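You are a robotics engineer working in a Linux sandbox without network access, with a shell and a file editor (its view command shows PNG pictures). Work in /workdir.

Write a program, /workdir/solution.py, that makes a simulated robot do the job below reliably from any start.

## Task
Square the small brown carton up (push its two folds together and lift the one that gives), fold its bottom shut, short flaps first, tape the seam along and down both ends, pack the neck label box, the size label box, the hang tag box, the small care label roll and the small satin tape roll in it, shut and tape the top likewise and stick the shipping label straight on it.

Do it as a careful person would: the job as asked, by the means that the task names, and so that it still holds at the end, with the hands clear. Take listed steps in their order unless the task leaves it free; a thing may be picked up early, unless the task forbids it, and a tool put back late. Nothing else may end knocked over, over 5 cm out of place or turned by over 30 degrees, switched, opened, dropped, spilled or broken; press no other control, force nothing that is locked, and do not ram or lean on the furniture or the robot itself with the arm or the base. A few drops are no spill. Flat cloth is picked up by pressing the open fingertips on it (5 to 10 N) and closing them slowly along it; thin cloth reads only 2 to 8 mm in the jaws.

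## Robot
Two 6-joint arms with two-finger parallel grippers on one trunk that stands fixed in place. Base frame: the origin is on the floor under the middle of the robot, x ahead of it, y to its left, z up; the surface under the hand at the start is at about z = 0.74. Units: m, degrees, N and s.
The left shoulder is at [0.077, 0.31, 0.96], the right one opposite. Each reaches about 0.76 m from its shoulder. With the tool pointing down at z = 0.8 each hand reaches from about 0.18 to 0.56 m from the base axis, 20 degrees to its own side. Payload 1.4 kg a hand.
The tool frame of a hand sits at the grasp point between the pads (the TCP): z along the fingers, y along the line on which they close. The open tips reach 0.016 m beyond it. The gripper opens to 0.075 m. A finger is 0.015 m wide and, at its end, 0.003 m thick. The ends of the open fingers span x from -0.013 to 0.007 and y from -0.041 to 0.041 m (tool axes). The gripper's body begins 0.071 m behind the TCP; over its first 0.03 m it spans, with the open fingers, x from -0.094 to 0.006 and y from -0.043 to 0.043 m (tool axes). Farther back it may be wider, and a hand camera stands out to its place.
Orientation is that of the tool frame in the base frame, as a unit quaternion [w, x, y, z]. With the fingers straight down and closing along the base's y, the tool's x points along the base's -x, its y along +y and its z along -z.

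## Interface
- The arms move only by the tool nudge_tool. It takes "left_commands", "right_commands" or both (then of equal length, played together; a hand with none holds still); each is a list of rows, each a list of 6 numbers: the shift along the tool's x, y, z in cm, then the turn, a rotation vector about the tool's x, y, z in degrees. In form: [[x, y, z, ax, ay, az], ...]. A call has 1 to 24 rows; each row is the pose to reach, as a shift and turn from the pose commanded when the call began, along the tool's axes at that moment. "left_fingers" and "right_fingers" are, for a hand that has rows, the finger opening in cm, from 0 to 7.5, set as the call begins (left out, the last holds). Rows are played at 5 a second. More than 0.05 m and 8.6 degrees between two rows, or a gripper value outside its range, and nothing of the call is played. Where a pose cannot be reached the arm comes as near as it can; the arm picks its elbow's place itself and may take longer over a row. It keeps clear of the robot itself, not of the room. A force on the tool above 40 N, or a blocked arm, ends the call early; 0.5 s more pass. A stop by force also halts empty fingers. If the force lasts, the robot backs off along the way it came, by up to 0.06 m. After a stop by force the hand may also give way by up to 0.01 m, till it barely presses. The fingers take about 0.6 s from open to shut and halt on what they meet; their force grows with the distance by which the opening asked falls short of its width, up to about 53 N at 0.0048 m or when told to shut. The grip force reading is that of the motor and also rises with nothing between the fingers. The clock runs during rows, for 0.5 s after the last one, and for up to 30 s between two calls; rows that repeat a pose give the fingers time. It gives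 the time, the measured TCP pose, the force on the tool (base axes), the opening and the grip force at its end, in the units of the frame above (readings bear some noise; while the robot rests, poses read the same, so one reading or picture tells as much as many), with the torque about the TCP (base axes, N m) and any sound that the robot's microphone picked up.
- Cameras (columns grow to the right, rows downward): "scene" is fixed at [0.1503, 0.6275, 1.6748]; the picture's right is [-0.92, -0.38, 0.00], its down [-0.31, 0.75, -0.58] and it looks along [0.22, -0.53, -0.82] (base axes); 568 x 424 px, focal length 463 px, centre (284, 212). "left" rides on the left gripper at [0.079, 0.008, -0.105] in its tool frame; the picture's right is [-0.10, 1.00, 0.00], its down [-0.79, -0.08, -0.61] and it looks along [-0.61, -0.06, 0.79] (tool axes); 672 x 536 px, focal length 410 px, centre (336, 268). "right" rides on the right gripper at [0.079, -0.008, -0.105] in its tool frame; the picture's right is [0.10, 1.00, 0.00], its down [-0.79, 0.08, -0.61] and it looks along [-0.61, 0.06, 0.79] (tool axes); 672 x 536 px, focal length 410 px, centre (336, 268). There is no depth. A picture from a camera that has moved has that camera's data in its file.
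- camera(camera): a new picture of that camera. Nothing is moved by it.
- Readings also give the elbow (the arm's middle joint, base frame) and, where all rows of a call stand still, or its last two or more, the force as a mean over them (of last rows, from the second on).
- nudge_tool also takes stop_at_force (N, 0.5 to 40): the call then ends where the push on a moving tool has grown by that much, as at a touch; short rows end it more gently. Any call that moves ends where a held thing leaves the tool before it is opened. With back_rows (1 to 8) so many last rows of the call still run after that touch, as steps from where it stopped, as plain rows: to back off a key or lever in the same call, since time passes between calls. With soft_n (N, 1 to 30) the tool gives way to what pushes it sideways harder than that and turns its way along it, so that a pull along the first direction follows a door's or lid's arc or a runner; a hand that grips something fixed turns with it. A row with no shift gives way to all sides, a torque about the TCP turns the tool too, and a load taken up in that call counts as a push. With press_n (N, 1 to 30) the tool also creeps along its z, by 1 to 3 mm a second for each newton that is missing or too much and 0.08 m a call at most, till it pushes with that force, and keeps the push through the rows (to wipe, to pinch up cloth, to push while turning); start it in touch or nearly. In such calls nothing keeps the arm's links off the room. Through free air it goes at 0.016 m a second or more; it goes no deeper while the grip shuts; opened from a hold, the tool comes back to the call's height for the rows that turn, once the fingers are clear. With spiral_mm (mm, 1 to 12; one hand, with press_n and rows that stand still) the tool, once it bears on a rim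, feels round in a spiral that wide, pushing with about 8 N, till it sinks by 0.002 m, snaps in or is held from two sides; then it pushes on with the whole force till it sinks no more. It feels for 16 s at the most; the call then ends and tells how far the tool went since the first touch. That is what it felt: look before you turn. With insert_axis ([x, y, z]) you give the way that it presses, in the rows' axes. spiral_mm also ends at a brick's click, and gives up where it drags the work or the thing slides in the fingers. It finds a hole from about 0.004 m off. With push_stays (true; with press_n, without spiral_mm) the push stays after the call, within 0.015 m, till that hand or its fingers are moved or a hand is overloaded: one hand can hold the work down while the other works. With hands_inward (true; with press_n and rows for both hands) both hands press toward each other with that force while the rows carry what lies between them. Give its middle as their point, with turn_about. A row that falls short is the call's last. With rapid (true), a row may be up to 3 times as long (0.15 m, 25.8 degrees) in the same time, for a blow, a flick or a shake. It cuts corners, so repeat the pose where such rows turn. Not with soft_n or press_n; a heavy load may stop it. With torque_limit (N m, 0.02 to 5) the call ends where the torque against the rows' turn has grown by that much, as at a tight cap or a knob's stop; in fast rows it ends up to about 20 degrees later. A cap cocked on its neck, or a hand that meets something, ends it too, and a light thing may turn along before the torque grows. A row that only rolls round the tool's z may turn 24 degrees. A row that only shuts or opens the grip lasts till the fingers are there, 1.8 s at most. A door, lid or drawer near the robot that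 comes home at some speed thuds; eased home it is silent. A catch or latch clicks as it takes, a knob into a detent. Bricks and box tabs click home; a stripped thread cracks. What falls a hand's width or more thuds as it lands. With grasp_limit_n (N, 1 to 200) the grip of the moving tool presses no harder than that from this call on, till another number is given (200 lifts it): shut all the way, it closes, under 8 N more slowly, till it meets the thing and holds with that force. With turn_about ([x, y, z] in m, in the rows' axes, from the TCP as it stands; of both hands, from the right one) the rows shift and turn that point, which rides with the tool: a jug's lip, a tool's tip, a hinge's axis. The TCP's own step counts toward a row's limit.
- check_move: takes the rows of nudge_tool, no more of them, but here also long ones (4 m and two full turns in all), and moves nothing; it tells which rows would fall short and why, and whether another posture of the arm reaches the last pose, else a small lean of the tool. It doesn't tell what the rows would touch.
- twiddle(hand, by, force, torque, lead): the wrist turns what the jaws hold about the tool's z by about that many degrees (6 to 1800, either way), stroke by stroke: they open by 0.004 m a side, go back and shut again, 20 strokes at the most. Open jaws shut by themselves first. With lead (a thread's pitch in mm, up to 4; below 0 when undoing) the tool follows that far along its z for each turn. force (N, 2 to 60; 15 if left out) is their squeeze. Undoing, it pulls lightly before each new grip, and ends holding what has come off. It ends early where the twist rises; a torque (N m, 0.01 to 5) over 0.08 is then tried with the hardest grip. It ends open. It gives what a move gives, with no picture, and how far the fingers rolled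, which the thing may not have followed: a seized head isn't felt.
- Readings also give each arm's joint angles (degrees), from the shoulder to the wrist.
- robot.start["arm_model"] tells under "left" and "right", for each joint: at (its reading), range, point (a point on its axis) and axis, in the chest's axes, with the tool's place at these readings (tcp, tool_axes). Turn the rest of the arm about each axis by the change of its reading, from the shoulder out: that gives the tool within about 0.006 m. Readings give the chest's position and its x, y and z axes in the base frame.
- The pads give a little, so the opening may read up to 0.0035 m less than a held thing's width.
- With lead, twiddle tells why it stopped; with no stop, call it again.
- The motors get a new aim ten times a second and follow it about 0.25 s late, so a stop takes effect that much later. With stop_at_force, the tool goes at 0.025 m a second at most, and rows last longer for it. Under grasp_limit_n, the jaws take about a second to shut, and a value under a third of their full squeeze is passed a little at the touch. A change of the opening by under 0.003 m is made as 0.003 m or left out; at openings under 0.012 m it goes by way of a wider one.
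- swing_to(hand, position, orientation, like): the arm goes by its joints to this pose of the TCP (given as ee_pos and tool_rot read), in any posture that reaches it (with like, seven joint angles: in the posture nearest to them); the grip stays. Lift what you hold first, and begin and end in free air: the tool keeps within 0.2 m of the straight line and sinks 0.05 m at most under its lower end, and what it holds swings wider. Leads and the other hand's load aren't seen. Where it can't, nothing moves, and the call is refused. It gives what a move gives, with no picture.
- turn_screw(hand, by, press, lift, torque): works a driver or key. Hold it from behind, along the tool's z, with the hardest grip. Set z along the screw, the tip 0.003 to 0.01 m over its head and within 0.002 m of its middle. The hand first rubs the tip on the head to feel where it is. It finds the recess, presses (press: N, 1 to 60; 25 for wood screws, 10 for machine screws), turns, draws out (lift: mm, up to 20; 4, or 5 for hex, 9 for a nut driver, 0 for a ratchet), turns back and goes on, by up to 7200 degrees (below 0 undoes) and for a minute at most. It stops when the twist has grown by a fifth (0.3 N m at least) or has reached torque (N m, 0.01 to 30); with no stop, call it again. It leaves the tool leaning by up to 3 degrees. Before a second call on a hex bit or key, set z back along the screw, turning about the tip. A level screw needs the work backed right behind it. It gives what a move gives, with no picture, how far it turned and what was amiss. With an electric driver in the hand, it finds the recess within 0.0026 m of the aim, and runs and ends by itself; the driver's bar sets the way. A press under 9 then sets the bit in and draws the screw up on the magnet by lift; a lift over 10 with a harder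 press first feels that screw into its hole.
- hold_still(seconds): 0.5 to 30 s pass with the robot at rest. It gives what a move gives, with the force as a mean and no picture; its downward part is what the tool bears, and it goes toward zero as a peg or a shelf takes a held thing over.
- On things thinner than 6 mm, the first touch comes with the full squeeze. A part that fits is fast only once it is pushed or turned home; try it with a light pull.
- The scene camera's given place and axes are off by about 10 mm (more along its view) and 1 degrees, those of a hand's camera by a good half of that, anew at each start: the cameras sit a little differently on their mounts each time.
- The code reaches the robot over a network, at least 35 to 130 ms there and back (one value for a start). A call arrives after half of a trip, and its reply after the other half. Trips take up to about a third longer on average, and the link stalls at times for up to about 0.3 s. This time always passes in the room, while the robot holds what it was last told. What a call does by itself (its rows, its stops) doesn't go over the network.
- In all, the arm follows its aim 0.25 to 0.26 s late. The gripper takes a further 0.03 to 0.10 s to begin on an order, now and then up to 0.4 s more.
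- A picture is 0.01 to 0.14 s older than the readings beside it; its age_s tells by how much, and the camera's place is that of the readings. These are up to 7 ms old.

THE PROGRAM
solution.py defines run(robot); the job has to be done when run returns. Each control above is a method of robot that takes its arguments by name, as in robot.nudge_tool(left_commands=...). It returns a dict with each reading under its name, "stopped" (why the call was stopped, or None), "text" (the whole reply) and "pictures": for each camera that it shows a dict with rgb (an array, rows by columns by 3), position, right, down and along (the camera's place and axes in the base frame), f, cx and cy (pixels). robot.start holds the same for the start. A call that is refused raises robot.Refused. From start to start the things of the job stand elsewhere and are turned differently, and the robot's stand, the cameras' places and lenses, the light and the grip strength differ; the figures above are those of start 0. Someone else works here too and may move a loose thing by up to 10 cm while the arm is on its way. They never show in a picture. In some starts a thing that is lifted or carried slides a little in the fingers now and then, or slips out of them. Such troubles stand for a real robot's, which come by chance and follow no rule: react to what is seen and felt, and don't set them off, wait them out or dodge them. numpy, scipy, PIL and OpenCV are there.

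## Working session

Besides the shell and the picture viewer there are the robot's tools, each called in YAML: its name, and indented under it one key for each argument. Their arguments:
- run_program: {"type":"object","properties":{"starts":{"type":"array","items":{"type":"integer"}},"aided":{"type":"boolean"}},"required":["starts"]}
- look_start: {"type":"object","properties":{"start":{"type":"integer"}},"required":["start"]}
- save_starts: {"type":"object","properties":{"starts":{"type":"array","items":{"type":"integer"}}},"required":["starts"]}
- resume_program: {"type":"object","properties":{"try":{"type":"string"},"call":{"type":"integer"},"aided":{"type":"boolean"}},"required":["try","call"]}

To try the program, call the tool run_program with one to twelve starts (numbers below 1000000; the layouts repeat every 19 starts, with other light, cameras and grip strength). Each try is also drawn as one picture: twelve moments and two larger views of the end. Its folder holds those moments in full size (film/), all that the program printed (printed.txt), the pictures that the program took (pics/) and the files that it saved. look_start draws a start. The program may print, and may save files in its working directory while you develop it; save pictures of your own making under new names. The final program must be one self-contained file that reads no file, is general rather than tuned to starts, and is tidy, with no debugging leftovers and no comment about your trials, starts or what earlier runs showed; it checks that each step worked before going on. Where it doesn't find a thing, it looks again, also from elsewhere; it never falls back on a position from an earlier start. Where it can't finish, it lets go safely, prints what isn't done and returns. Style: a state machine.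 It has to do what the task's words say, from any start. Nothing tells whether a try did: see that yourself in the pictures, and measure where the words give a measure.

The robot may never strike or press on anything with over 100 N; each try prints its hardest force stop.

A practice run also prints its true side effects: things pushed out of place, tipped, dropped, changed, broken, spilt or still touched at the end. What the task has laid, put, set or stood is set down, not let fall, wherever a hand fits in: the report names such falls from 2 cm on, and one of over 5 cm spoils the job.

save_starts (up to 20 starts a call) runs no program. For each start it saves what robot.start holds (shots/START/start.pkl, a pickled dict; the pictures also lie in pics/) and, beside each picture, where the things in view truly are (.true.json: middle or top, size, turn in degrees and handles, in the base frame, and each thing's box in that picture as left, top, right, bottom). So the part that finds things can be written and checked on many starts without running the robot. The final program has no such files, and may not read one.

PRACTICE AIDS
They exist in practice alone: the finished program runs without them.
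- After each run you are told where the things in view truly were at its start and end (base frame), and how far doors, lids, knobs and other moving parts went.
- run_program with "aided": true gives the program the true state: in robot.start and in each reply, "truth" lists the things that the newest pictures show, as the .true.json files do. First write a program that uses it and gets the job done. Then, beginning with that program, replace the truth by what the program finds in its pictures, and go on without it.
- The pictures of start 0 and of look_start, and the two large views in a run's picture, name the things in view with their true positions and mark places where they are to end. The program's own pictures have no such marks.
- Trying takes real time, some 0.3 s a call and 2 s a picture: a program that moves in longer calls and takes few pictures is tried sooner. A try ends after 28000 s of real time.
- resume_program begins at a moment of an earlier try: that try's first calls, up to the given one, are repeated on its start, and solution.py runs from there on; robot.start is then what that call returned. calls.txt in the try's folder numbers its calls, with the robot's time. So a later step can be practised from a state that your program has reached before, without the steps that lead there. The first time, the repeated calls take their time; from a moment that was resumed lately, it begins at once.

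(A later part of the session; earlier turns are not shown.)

```bash
cd /workdir; cat solution.py; ls dev runs | head -100
```

```text
import sys; sys.path.insert(0,'/workdir/dev')
from steps import *
def run(robot):
    b=resume(robot,'033_start7',86); b.pic('scene')
    shut2(b,standing(b))
dev:
__pycache__
base0.py
calfit.py
calfit2.py
calfit3.py
ctl.py
dry.py
fitfric.py
geo.py
mont.py
ov.py
plan.py
steps.py

runs:
002_start0
003_start0
004_start11
005_start7
005_start9
006_start7
007_start7
008_start7
009_start7
010_start7
011_start7
012_start7
013_start7
014_start7
015_start7
016_start7
017_start7
018_start7
019_start7
020_start7
021_start7
022_start7
023_start7
024_start7
025_start7
026_start7
027_start7
028_start7
029_start7
030_start7
031_start7
032_start7
033_start7
034_start7
```

```bash
cd /workdir; cat dev/base0.py dev/ctl.py
```

```text
"""Exploration library."""
import math, pickle, os
import numpy as np
from scipy.spatial.transform import Rotation as Rot
rad, deg = np.radians, np.degrees
EX, EY, EZ = np.eye(3)
def V(*a): return np.array(a, float)
def unit(v): v=np.asarray(v,float); return v/np.linalg.norm(v)
def rot(axis, angle): return Rot.from_rotvec(unit(axis)*rad(angle)).as_matrix()
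def rotvec(R): return Rot.from_matrix(R).as_rotvec()
def pose(R, p):
    T=np.eye(4); T[:3,:3]=R; T[:3,3]=p; return T
def inv(T): return pose(T[:3,:3].T, -T[:3,:3].T@T[:3,3])
def frame(z, x):
    z=unit(z); x=unit(np.asarray(x,float)-np.dot(x,z)*z); return np.column_stack([x,np.cross(z,x),z])
def q2R(q): return Rot.from_quat([q[1],q[2],q[3],q[0]]).as_matrix()
def R2q(R):
    q=Rot.from_matrix(R).as_quat(); return [float(q[3]),float(q[0]),float(q[1]),float(q[2])]
def down(yaw=0, pitch=0, roll=0):
    """tool down; yaw about z; pitch>0 leans the tips away (along yaw direction); roll>0 leans tips to the left"""
    return rot(EZ,yaw)@rot(EY,-pitch)@rot(EX,roll)@np.diag([-1.,1,-1])
def shift(T,d): T=T.copy(); T[:3,3]+=d; return T
def blend(A,B,t):
    return pose(A[:3,:3]@Rot.from_rotvec(t*rotvec(A[:3,:3].T@B[:3,:3])).as_matrix(), A[:3,3]*(1-t)+B[:3,3]*t)
def gap(A,B): return np.linalg.norm(A[:3,3]-B[:3,3]), deg(np.linalg.norm(rotvec(A[:3,:3].T@B[:3,:3])))
def line(A,B,step=0.03,turn=7.0,n=None):
    d,a=gap(A,B); n=n or max(1,math.ceil(max(d/step,a/turn)))
    return [blend(A,B,(i+1)/n) for i in range(n)]
def path(A,ways,step=0.03,turn=7.0):
    out=[]
    for B in ways:
        out+=line(A,B,step,turn); A=B
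    return out
LO=V(-148,-88,2,-88,2,-118); HI=V(173,118,175,88,178,118)
L0,L1,L2,L3,LA,LB,BEND=0.02,0.264,0.2522,0.0726,0.16774,0.04397,13.77
def fk_all(side,q):
    s=1 if side=='left' else -1
    yaw=-s*rad(q[0]); r=V(math.cos(yaw),math.sin(yaw),0); n=V(-r[1],r[0],0)
    d=lambda a: r*math.sin(rad(a))+EZ*math.cos(rad(a))
    B=V(0.06,s*0.3,0.96); S=B+L0*r; E=S+L1*d(q[1]); F=E+L2*d(q[1]+q[2]-BEND)
    u=d(q[1]+q[2]+q[3]); w=d(q[1]+q[2]+q[3]+90); W=F+L3*u
    b=s*rad(q[4]-90); z=u*math.cos(b)+n*math.sin(b); y0=np.cross(z,w)
    c=-s*rad(q[5]); x=w*math.cos(c)+y0*math.sin(c)
    T=pose(np.column_stack([x,np.cross(z,x),z]), W+LA*z+LB*x)
    axes=[-s*EZ,n,n,n,-s*w,-s*z]; pts=[B,S,E,F,W,W]
    return T,axes,pts
def fk(side,q): return fk_all(side,q)[0]
def jac(side,q):
    T,axes,pts=fk_all(side,q)
    return np.array([np.r_[np.cross(a,T[:3,3]-p),a] for a,p in zip(axes,pts)]).T
def ik(side,T):
    s=1 if side=='left' else -1
    x,z,p=T[:3,0],T[:3,2],T[:3,3]
    W=p-LA*z-LB*x-V(0.06,s*0.3,0.96)
    yaw=math.atan2(W[1],W[0]); r=V(math.cos(yaw),math.sin(yaw),0); n=V(-r[1],r[0],0)
    b=math.asin(np.clip(z@n,-1,1)); a=math.atan2(z@r,z[2])%(2*math.pi)
    fr=W@r-L0-L3*math.sin(a); fz=W[2]-L3*math.cos(a)
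    c=(fr*fr+fz*fz-L1*L1-L2*L2)/(2*L1*L2)
    if abs(c)>1: return None
    e=math.acos(c); q2=math.atan2(fr,fz)-math.atan2(L2*math.sin(e),L1+L2*c)
    w=r*math.cos(a)-EZ*math.sin(a)
    q6=-s*math.atan2(x@np.cross(z,w),x@w)
    q3=deg(e)+BEND
    return V(-s*deg(yaw),deg(q2),q3,deg(a)-deg(q2)-q3,90+s*deg(b),deg(q6))
def margin(side,T):
    q=ik(side,T)
    if q is None: return -99
    return min(np.min(q-LO),np.min(HI-q),q[2]-BEND-8)
SIDES=('left','right')
class Bot:
    def __init__(s,robot,cmd=None):
        s.robot=robot; s.log=[]; s.take(robot.start)
        s.cmd={h:s.meas[h].copy() for h in SIDES}; s.n=0
    def take(s,r):
        if 'truth' in r: s.truth={t['name'].replace('small brown carton','c'):t for t in r['truth']}
        if 'left_ee_pos' not in r: return
        s.r=r; s.t=r['time_s']
        s.meas={h:pose(q2R(r[h+'_tool_rot']),r[h+'_ee_pos']) for h in SIDES}
        s.q={h:np.delete(np.array(r[h+'_joint angles']),2) for h in SIDES}
        s.F={h:np.array(r.get(h+'_mean force',r[h+'_wrist_force'])) for h in SIDES}
        s.M={h:np.array(r[h+'_moment']) for h in SIDES}
        s.w={h:r[h+'_grip_width'] for h in SIDES}
    def note(s):
        s.log.append({h:(s.cmd[h].copy(),s.meas[h].copy(),s.q[h].copy(),s.F[h].copy(),s.M[h].copy()) for h in SIDES})
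    def swing(s,h,T):
        r=s.robot.swing_to(hand=h,position=[float(v) for v in T[:3,3]],orientation=R2q(T[:3,:3]))
        s.take(r); s.cmd[h]=T.copy()
        if r['stopped']: print('swing stopped',r['stopped'])
        s.note(); return r
    def rows(s,h,poses):
        I=inv(s.cmd[h]); out=[]
        for P in poses:
            D=I@P; out.append([float(v) for v in np.r_[D[:3,3]*100,deg(rotvec(D[:3,:3]))]])
        return out
    def play(s,left=None,right=None,lf=None,rf=None,**kw):
        P={h:list(p) for h,p in (('left',left),('right',right)) if p is not None}
        for h,f in (('left',lf),('right',rf)):
            if f is not None and h not in P: P[h]=[s.cmd[h]]
        n=max(len(p) for p in P.values())
        for h in P:
            P[h]+=[P[h][-1]]*(n-len(P[h]))
            m=min(margin(h,T) for T in P[h])
            if m<0: print('!! margin',h,round(m,1),[ (i,None if ik(h,T) is None else ik(h,T).round()) for i,T in enumerate(P[h]) if margin(h,T)<0][:1])
        for i in range(0,n,24):
            a={h+'_commands':s.rows(h,P[h][i:i+24]) for h in P}
            if i==0:
                if lf is not None: a['left_fingers']=lf*100
                if rf is not None: a['right_fingers']=rf*100
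            r=s.robot.nudge_tool(**a,**kw); s.take(r)
            for h in P: s.cmd[h]=P[h][i:i+24][-1].copy()
            extra=[l for l in r['text'].split('\n') if not l.startswith(('left_','right_','chest','time_s')) and 'joints allow' not in l]
            if extra: print('  >',extra)
            if r['stopped']: return r
            s.note()
        return r
    def go(s,left=None,right=None,step=0.03,turn=7.0,**kw):
        a={}
        for h,T in (('left',left),('right',right)):
            if T is not None: a[h]=path(s.cmd[h],T if isinstance(T,list) else [T],step,turn)
        return s.play(**a,**kw)
    def pic(s,cam):
        r=s.robot.camera(camera=cam); s.take(r); return r['pictures'][cam]
    def wait(s,t=0.5):
        r=s.robot.hold_still(seconds=t); s.take(r); s.note(); return r
    def show(s,tag='',hands=SIDES):
        for h in hands:
            print(f'{tag} t={s.t} {h[0]} p={s.meas[h][:3,3].round(4)} err_mm={((s.meas[h]-s.cmd[h])[:3,3]*1000).round(1)} rot={deg(rotvec(s.meas[h][:3,:3]@s.cmd[h][:3,:3].T)).round(1)} F={s.F[h].round(1)} M={s.M[h].round(2)} w={s.w[h]}')
    def save(s): pickle.dump(s.log,open('log.pkl','wb'))
CAMP={'left':V(0.079,0.008,-0.105),'right':V(0.079,-0.008,-0.105)}
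CAMR={'left':frame(V(-.61,-.06,.79),V(-.10,1,0)),'right':frame(V(-.61,.06,.79),V(.10,1,0))}
def look(h,target,R,dist,u=336,v=150):
    ray=unit(V((u-336)/410.,(v-268)/410.,1))
    c=np.asarray(target)-dist*(R@CAMR[h]@ray)
    return pose(R,c-R@CAMP[h])
"""Exploration controller with calibration and friction feed-forward."""
from base0 import *
np.set_printoptions(suppress=True,precision=4,linewidth=200)
def pert(T,x): return T@pose(Rot.from_rotvec(rad(x[3:6])).as_matrix(),np.asarray(x[:3])/1000)
def grav(h,q):
    T,ax,pts=fk_all(h,q)
    B,S,E,F,W,_=pts
    ms=[(1,(S+E)/2,1.47),(2,(E+F)/2,0.98),(3,(F+W)/2,0.47),(4,W+0.03*T[:3,2],0.4),(5,W+0.09*T[:3,2],0.6)]
    return np.array([sum((c-pts[j])[0]*9.81*m*ax[j][1]-(c-pts[j])[1]*9.81*m*ax[j][0] for k,c,m in ms if k>=j) for j in range(6)])
KP=V(80,80,80,10,10,10)
class Arm:
    def __init__(s,h,cal):
        s.h=h; s.off=np.array(cal['off']); s.mount=np.array(cal['mount'])
        s.B=shift(np.eye(4),V(.35,0,.8))@pert(np.eye(4),np.array(cal['base']))@shift(np.eye(4),-V(.35,0,.8))
        s.dir=np.zeros(6); s.trim=np.zeros(6); s.push=np.zeros(6); s.load=None
    def fk(s,q): return s.B@fk(s.h,q+s.off)
    def ik(s,T):
        q=ik(s.h,inv(s.B)@T); return None if q is None else q-s.off
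    def margin(s,T):
        q=s.ik(T)
        return -99 if q is None else min(np.min(q-LO),np.min(HI-q),q[2]-BEND-8)
    def give(s,q,push):
        w=push.copy()
        if s.load is not None:
            m,c=s.load; f=V(0,0,9.81*m); w+=np.r_[f,np.cross(fk(s.h,q+s.off)[:3,:3]@c,f)]
        return deg(jac(s.h,q+s.off).T@w/KP)
    def band(s,q):
        G=np.abs(grav(s.h,q)); return V(.48,.38+.11*G[1],1.02,.72+.26*G[3],.92,.76)
class Bot:
    def __init__(s,robot,cal,state=None):
        s.robot=robot; s.arm={h:Arm(h,cal[h]) for h in SIDES}; s.truth={}; s.hist=[]
        s.take(robot.start); s.calls=0
        for h,a in s.arm.items():
            a.cmd=s.read[h].copy(); a.aim=s.q[h].copy()
        if state:
            s.calls=state['calls']
            for h,a in s.arm.items(): a.cmd,a.aim,a.dir,a.trim,a.push,a.load=state[h]
            s.q,s.T,s.F,s.M,s.w,s.t=state['meas']
    def mark(s):
        s.calls+=1
        st={h:(a.cmd.copy(),a.aim.copy(),a.dir.copy(),a.trim.copy(),a.push.copy(),a.load) for h,a in s.arm.items()}
        st['calls']=s.calls; st['meas']=(s.q,s.T,s.F,s.M,s.w,s.t); st['truth']=s.truth
        os.makedirs('st',exist_ok=True); pickle.dump(st,open(f'st/{s.calls}.pkl','wb'))
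    def goal(s,h): return s.arm[h].fk(s.arm[h].aim)
    def take(s,r):
        if 'truth' in r: s.truth={**s.truth,**{t['name'].replace('small brown carton','c'):t for t in r['truth']}}; s.seen=[t['name'].replace('small brown carton','c') for t in r['truth']]
        if 'left_ee_pos' not in r:
            if not hasattr(s,'q'): s.read={h:np.eye(4) for h in SIDES}; s.q={h:np.zeros(6) for h in SIDES}
            return
        s.r=r; s.t=r['time_s']
        s.read={h:pose(q2R(r[h+'_tool_rot']),r[h+'_ee_pos']) for h in SIDES}
        s.q={h:np.delete(np.array(r[h+'_joint angles']),2) for h in SIDES}
        s.T={h:s.arm[h].fk(s.q[h]) for h in SIDES}
        s.F={h:np.array(r.get(h+'_mean force',r[h+'_wrist_force'])) for h in SIDES}
        s.M={h:np.array(r[h+'_moment']) for h in SIDES}
        s.w={h:r[h+'_grip_width'] for h in SIDES}
    def swing(s,h,T):
        a=s.arm[h]; q=a.ik(T); N=fk(h,q); q0=s.q[h]
        r=s.robot.swing_to(hand=h,position=[float(v) for v in N[:3,3]],orientation=R2q(N[:3,:3]))
        s.take(r); a.cmd=N; a.aim=s.q[h].copy(); a.dir=np.clip((q-s.q[h])/a.band(q),-1,1); a.trim[:]=0; a.push[:]=0
        if r['stopped']: print('swing stopped',r['stopped'])
        s.mark(); return r
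    def play(s,left=None,right=None,lf=None,rf=None,**kw):
        P={h:list(p) for h,p in (('left',left),('right',right)) if p is not None}
        for h,f in (('left',lf),('right',rf)):
            if f is not None and h not in P: P[h]=[s.goal(h)]
        n=max(len(p) for p in P.values()); Q={}
        for h in P:
            a=s.arm[h]; P[h]+=[P[h][-1]]*(n-len(P[h])); Q[h]=[a.ik(T) for T in P[h]]
            bad=[(i,None if q is None else q.round()) for i,(q,T) in enumerate(zip(Q[h],P[h])) if a.margin(T)<-3]
            if bad: raise RuntimeError(f'{h} unreachable {bad[:2]} of {n}')
        return s.joints(Q,lf,rf,**kw)
    def joints(s,Q,lf=None,rf=None,lp=None,rp=None,**kw):
        N=len(next(iter(Q.values()))); PU={}
        for h in Q:
            p=lp if h=='left' else rp; a=s.arm[h]
            if p is not None and np.ndim(p)==2: PU[h]=[np.r_[v,0,0,0][:6] for v in list(p)+[p[-1]]*(N-len(p))]
            else: p=a.push if p is None else np.r_[p,0,0,0][:6]; PU[h]=[a.push+(p-a.push)*(k+1)/N for k in range(N)]
            a.push=PU[h][-1]
        rows=[]; last={h:(s.arm[h].cmd,s.arm[h].aim,s.arm[h].dir) for h in Q}
        for k in range(len(next(iter(Q.values())))):
            new={}
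            for h in Q:
                a=s.arm[h]; q=Q[h][k]; d=np.clip(last[h][2]+(q-last[h][1])/0.08,-1,1)
                new[h]=(fk(h,np.clip(q+a.band(q)*d+a.trim+a.give(q,PU[h][k]),LO+.2,HI-.2)),q,d)
            m=max(math.ceil(max(gap(last[h][0],new[h][0])[0]/.049,gap(last[h][0],new[h][0])[1]/8.5,1e-6)) for h in Q)
            for i in range(1,m): rows.append({h:(blend(last[h][0],new[h][0],i/m),last[h][1]+(new[h][1]-last[h][1])*i/m,new[h][2]) for h in Q})
            rows.append(new); last=new
        for i in range(0,len(rows),24):
            part=rows[i:i+24]; args={}
            for h in Q:
                I=inv(s.arm[h].cmd)
                args[h+'_commands']=[[float(v) for v in np.r_[(I@r[h][0])[:3,3]*100,deg(rotvec((I@r[h][0])[:3,:3]))]] for r in part]
            if i==0:
                if lf is not None: args['left_fingers']=lf*100
                if rf is not None: args['right_fingers']=rf*100
            r=s.robot.nudge_tool(**args,**kw); s.take(r)
            for h in Q: s.arm[h].cmd,s.arm[h].aim,s.arm[h].dir=part[-1][h]
            extra=[l for l in r['text'].split('\n') if not l.startswith(('left_','right_','chest','time_s')) and 'joints allow' not in l and 'stops so far' not in l]
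            if extra: print(f'  >{s.calls+1}',extra)
            if r['stopped'] or any('reach' in e for e in extra):
                s.mark()
                for h in Q: s.swing(h,s.T[h])
                r['stopped']=r['stopped'] or 'short'
                return r
            s.mark()
        return r
    def go(s,left=None,right=None,step=0.03,turn=6.5,**kw):
        a={}
        W={h:[s.goal(h)]+(T if isinstance(T,list) else [T]) for h,T in (('left',left),('right',right)) if T is not None}
        m=max(len(w) for w in W.values())
        for h in W: W[h]+=[W[h][-1]]*(m-len(W[h])); a[h]=[]
        for k in range(1,m):
            n=max(len(line(W[h][k-1],W[h][k],step,turn)) for h in W)
            for h in W: a[h]+=line(W[h][k-1],W[h][k],n=n)
        return s.play(**a,**kw)
    def jgo(s,left=None,right=None,lf=None,rf=None,speed=1.0,**kw):
        G={h:s.arm[h].ik(T) for h,T in (('left',left),('right',right)) if T is not None}
        n=2
        for h,q in G.items():
            if q is None or s.arm[h].margin(s.arm[h].fk(q))<0: raise RuntimeError(f'{h} unreachable {q}')
            X=[fk(h,s.arm[h].aim+(q-s.arm[h].aim)*t) for t in np.linspace(0,1,6)]
            n=max(n,math.ceil(5*max(max(gap(A,B)[0]/.04,gap(A,B)[1]/7.5) for A,B in zip(X,X[1:]))/speed)+1)
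        ts=np.minimum(np.arange(1,n+1)/(n-.6),1)
        return s.joints({h:[s.arm[h].aim+(q-s.arm[h].aim)*t for t in ts] for h,q in G.items()},lf,rf,**kw)
    def settle(s,*hands):
        Q={}
        for h in hands:
            a=s.arm[h]; e=a.aim-s.q[h]; flip=(e*a.dir<0)&(abs(e)>.15); same=(e*a.dir>=0)&(abs(e)>.1)
            a.trim=a.trim+e*same; a.dir=np.where(flip,np.sign(e),a.dir); Q[h]=[a.aim]
        s.joints(Q)
    def pic(s,cam):
        r=s.robot.camera(camera=cam); s.take(r); p=r['pictures'][cam]
        T0=pose(np.column_stack([p['right'],p['down'],p['along']]),p['position'])
        if cam!='scene': T0=pert(s.arm[cam].fk(s.q[cam])@inv(fk(cam,s.q[cam]))@T0,s.arm[cam].mount)
        p['T']=T0; s.mark(); pickle.dump((cam,T0,p['f'],s.T,{k:s.truth[k] for k in getattr(s,'seen',[])}),open(f'st/pic{s.calls}.pkl','wb')); return p
    def wait(s,t=0.5):
        r=s.robot.hold_still(seconds=t); s.take(r); s.mark(); return r
    def show(s,tag='',hands=SIDES):
        for h in hands:
            G=s.goal(h)
            print(f'#{s.calls} {tag} t={s.t} {h[0]} p={s.T[h][:3,3].round(3)} err={((s.T[h]-G)[:3,3]*1000).round(1)} dq={(s.q[h]-s.arm[h].aim).round(1)} F={s.F[h].round(1)} M={s.M[h].round(2)} w={s.w[h]}')
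    def carton(s,tag='',cams=('scene',)):
        seen={} if cams else {k:s.truth[k] for k in s.seen}
        for c in cams:
            s.pic(c); seen.update({k:s.truth[k] for k in s.seen})
        c=seen.get('c')
        ab=lambda k:''.join(w[0] for w in k.split()[1:3])
        print(f'#{s.calls} {tag} t={s.t}',c and (c['centre'],c['yaw'],c['tilt']),' '.join(f"{ab(k)}={t['now']:.1f}" for k,t in sorted(seen.items()) if 'now' in t))
CAL7={'left':dict(off=[0.33,-0.23,0.56,4.54,1.49,-3.31],mount=[3.43,-7.72,-9.17,-0.5,0.07,-0.25],base=[18.73,-3.23,-2.3,0.83,-1.19,-0.21]),
      'right':dict(off=[0.09,-0.27,0.3,-0.82,0.42,0.1],mount=[2.09,2.66,1.55,-0.48,-0.42,-0.53],base=[-1.67,-1.22,1.97,-0.17,-0.53,0.0])}
def tip(R,p): return pose(R,p-R[:,2]*.017-R[:,0]*.001)
def resume(robot,run,call,cal=CAL7):
    st=pickle.load(open(f'/workdir/runs/{run}/st/{call}.pkl','rb')); b=Bot(robot,cal,st); b.truth={**st['truth'],**b.truth}; return b
def view(b,h,target,direction,dist,v=130,near=None,mm=5):
    """reachable tool pose whose camera sees target at row v from the given direction"""
    a=b.arm[h]; best=None; d=unit(direction); q0=a.aim if near is None else near
    for vv in (v,v-50,v+50):
      ray=CAMR[h]@unit(V(0,(vv-268)/410.,1)); F=frame(ray,EX)
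      for spin in range(0,360,10):
        R=rot(d,spin)@frame(d,V(.3,.2,1))@F.T; T=look(h,target,R,dist,v=vv)
        m=a.margin(T)
        if m<mm or T[2,3]<.83: continue
        c=np.abs(a.ik(T)-q0).max()-2*min(m,20)+abs(vv-v)*.5
        if best is None or c<best[0]: best=(c,T)
    return None if best is None else best[1]
```

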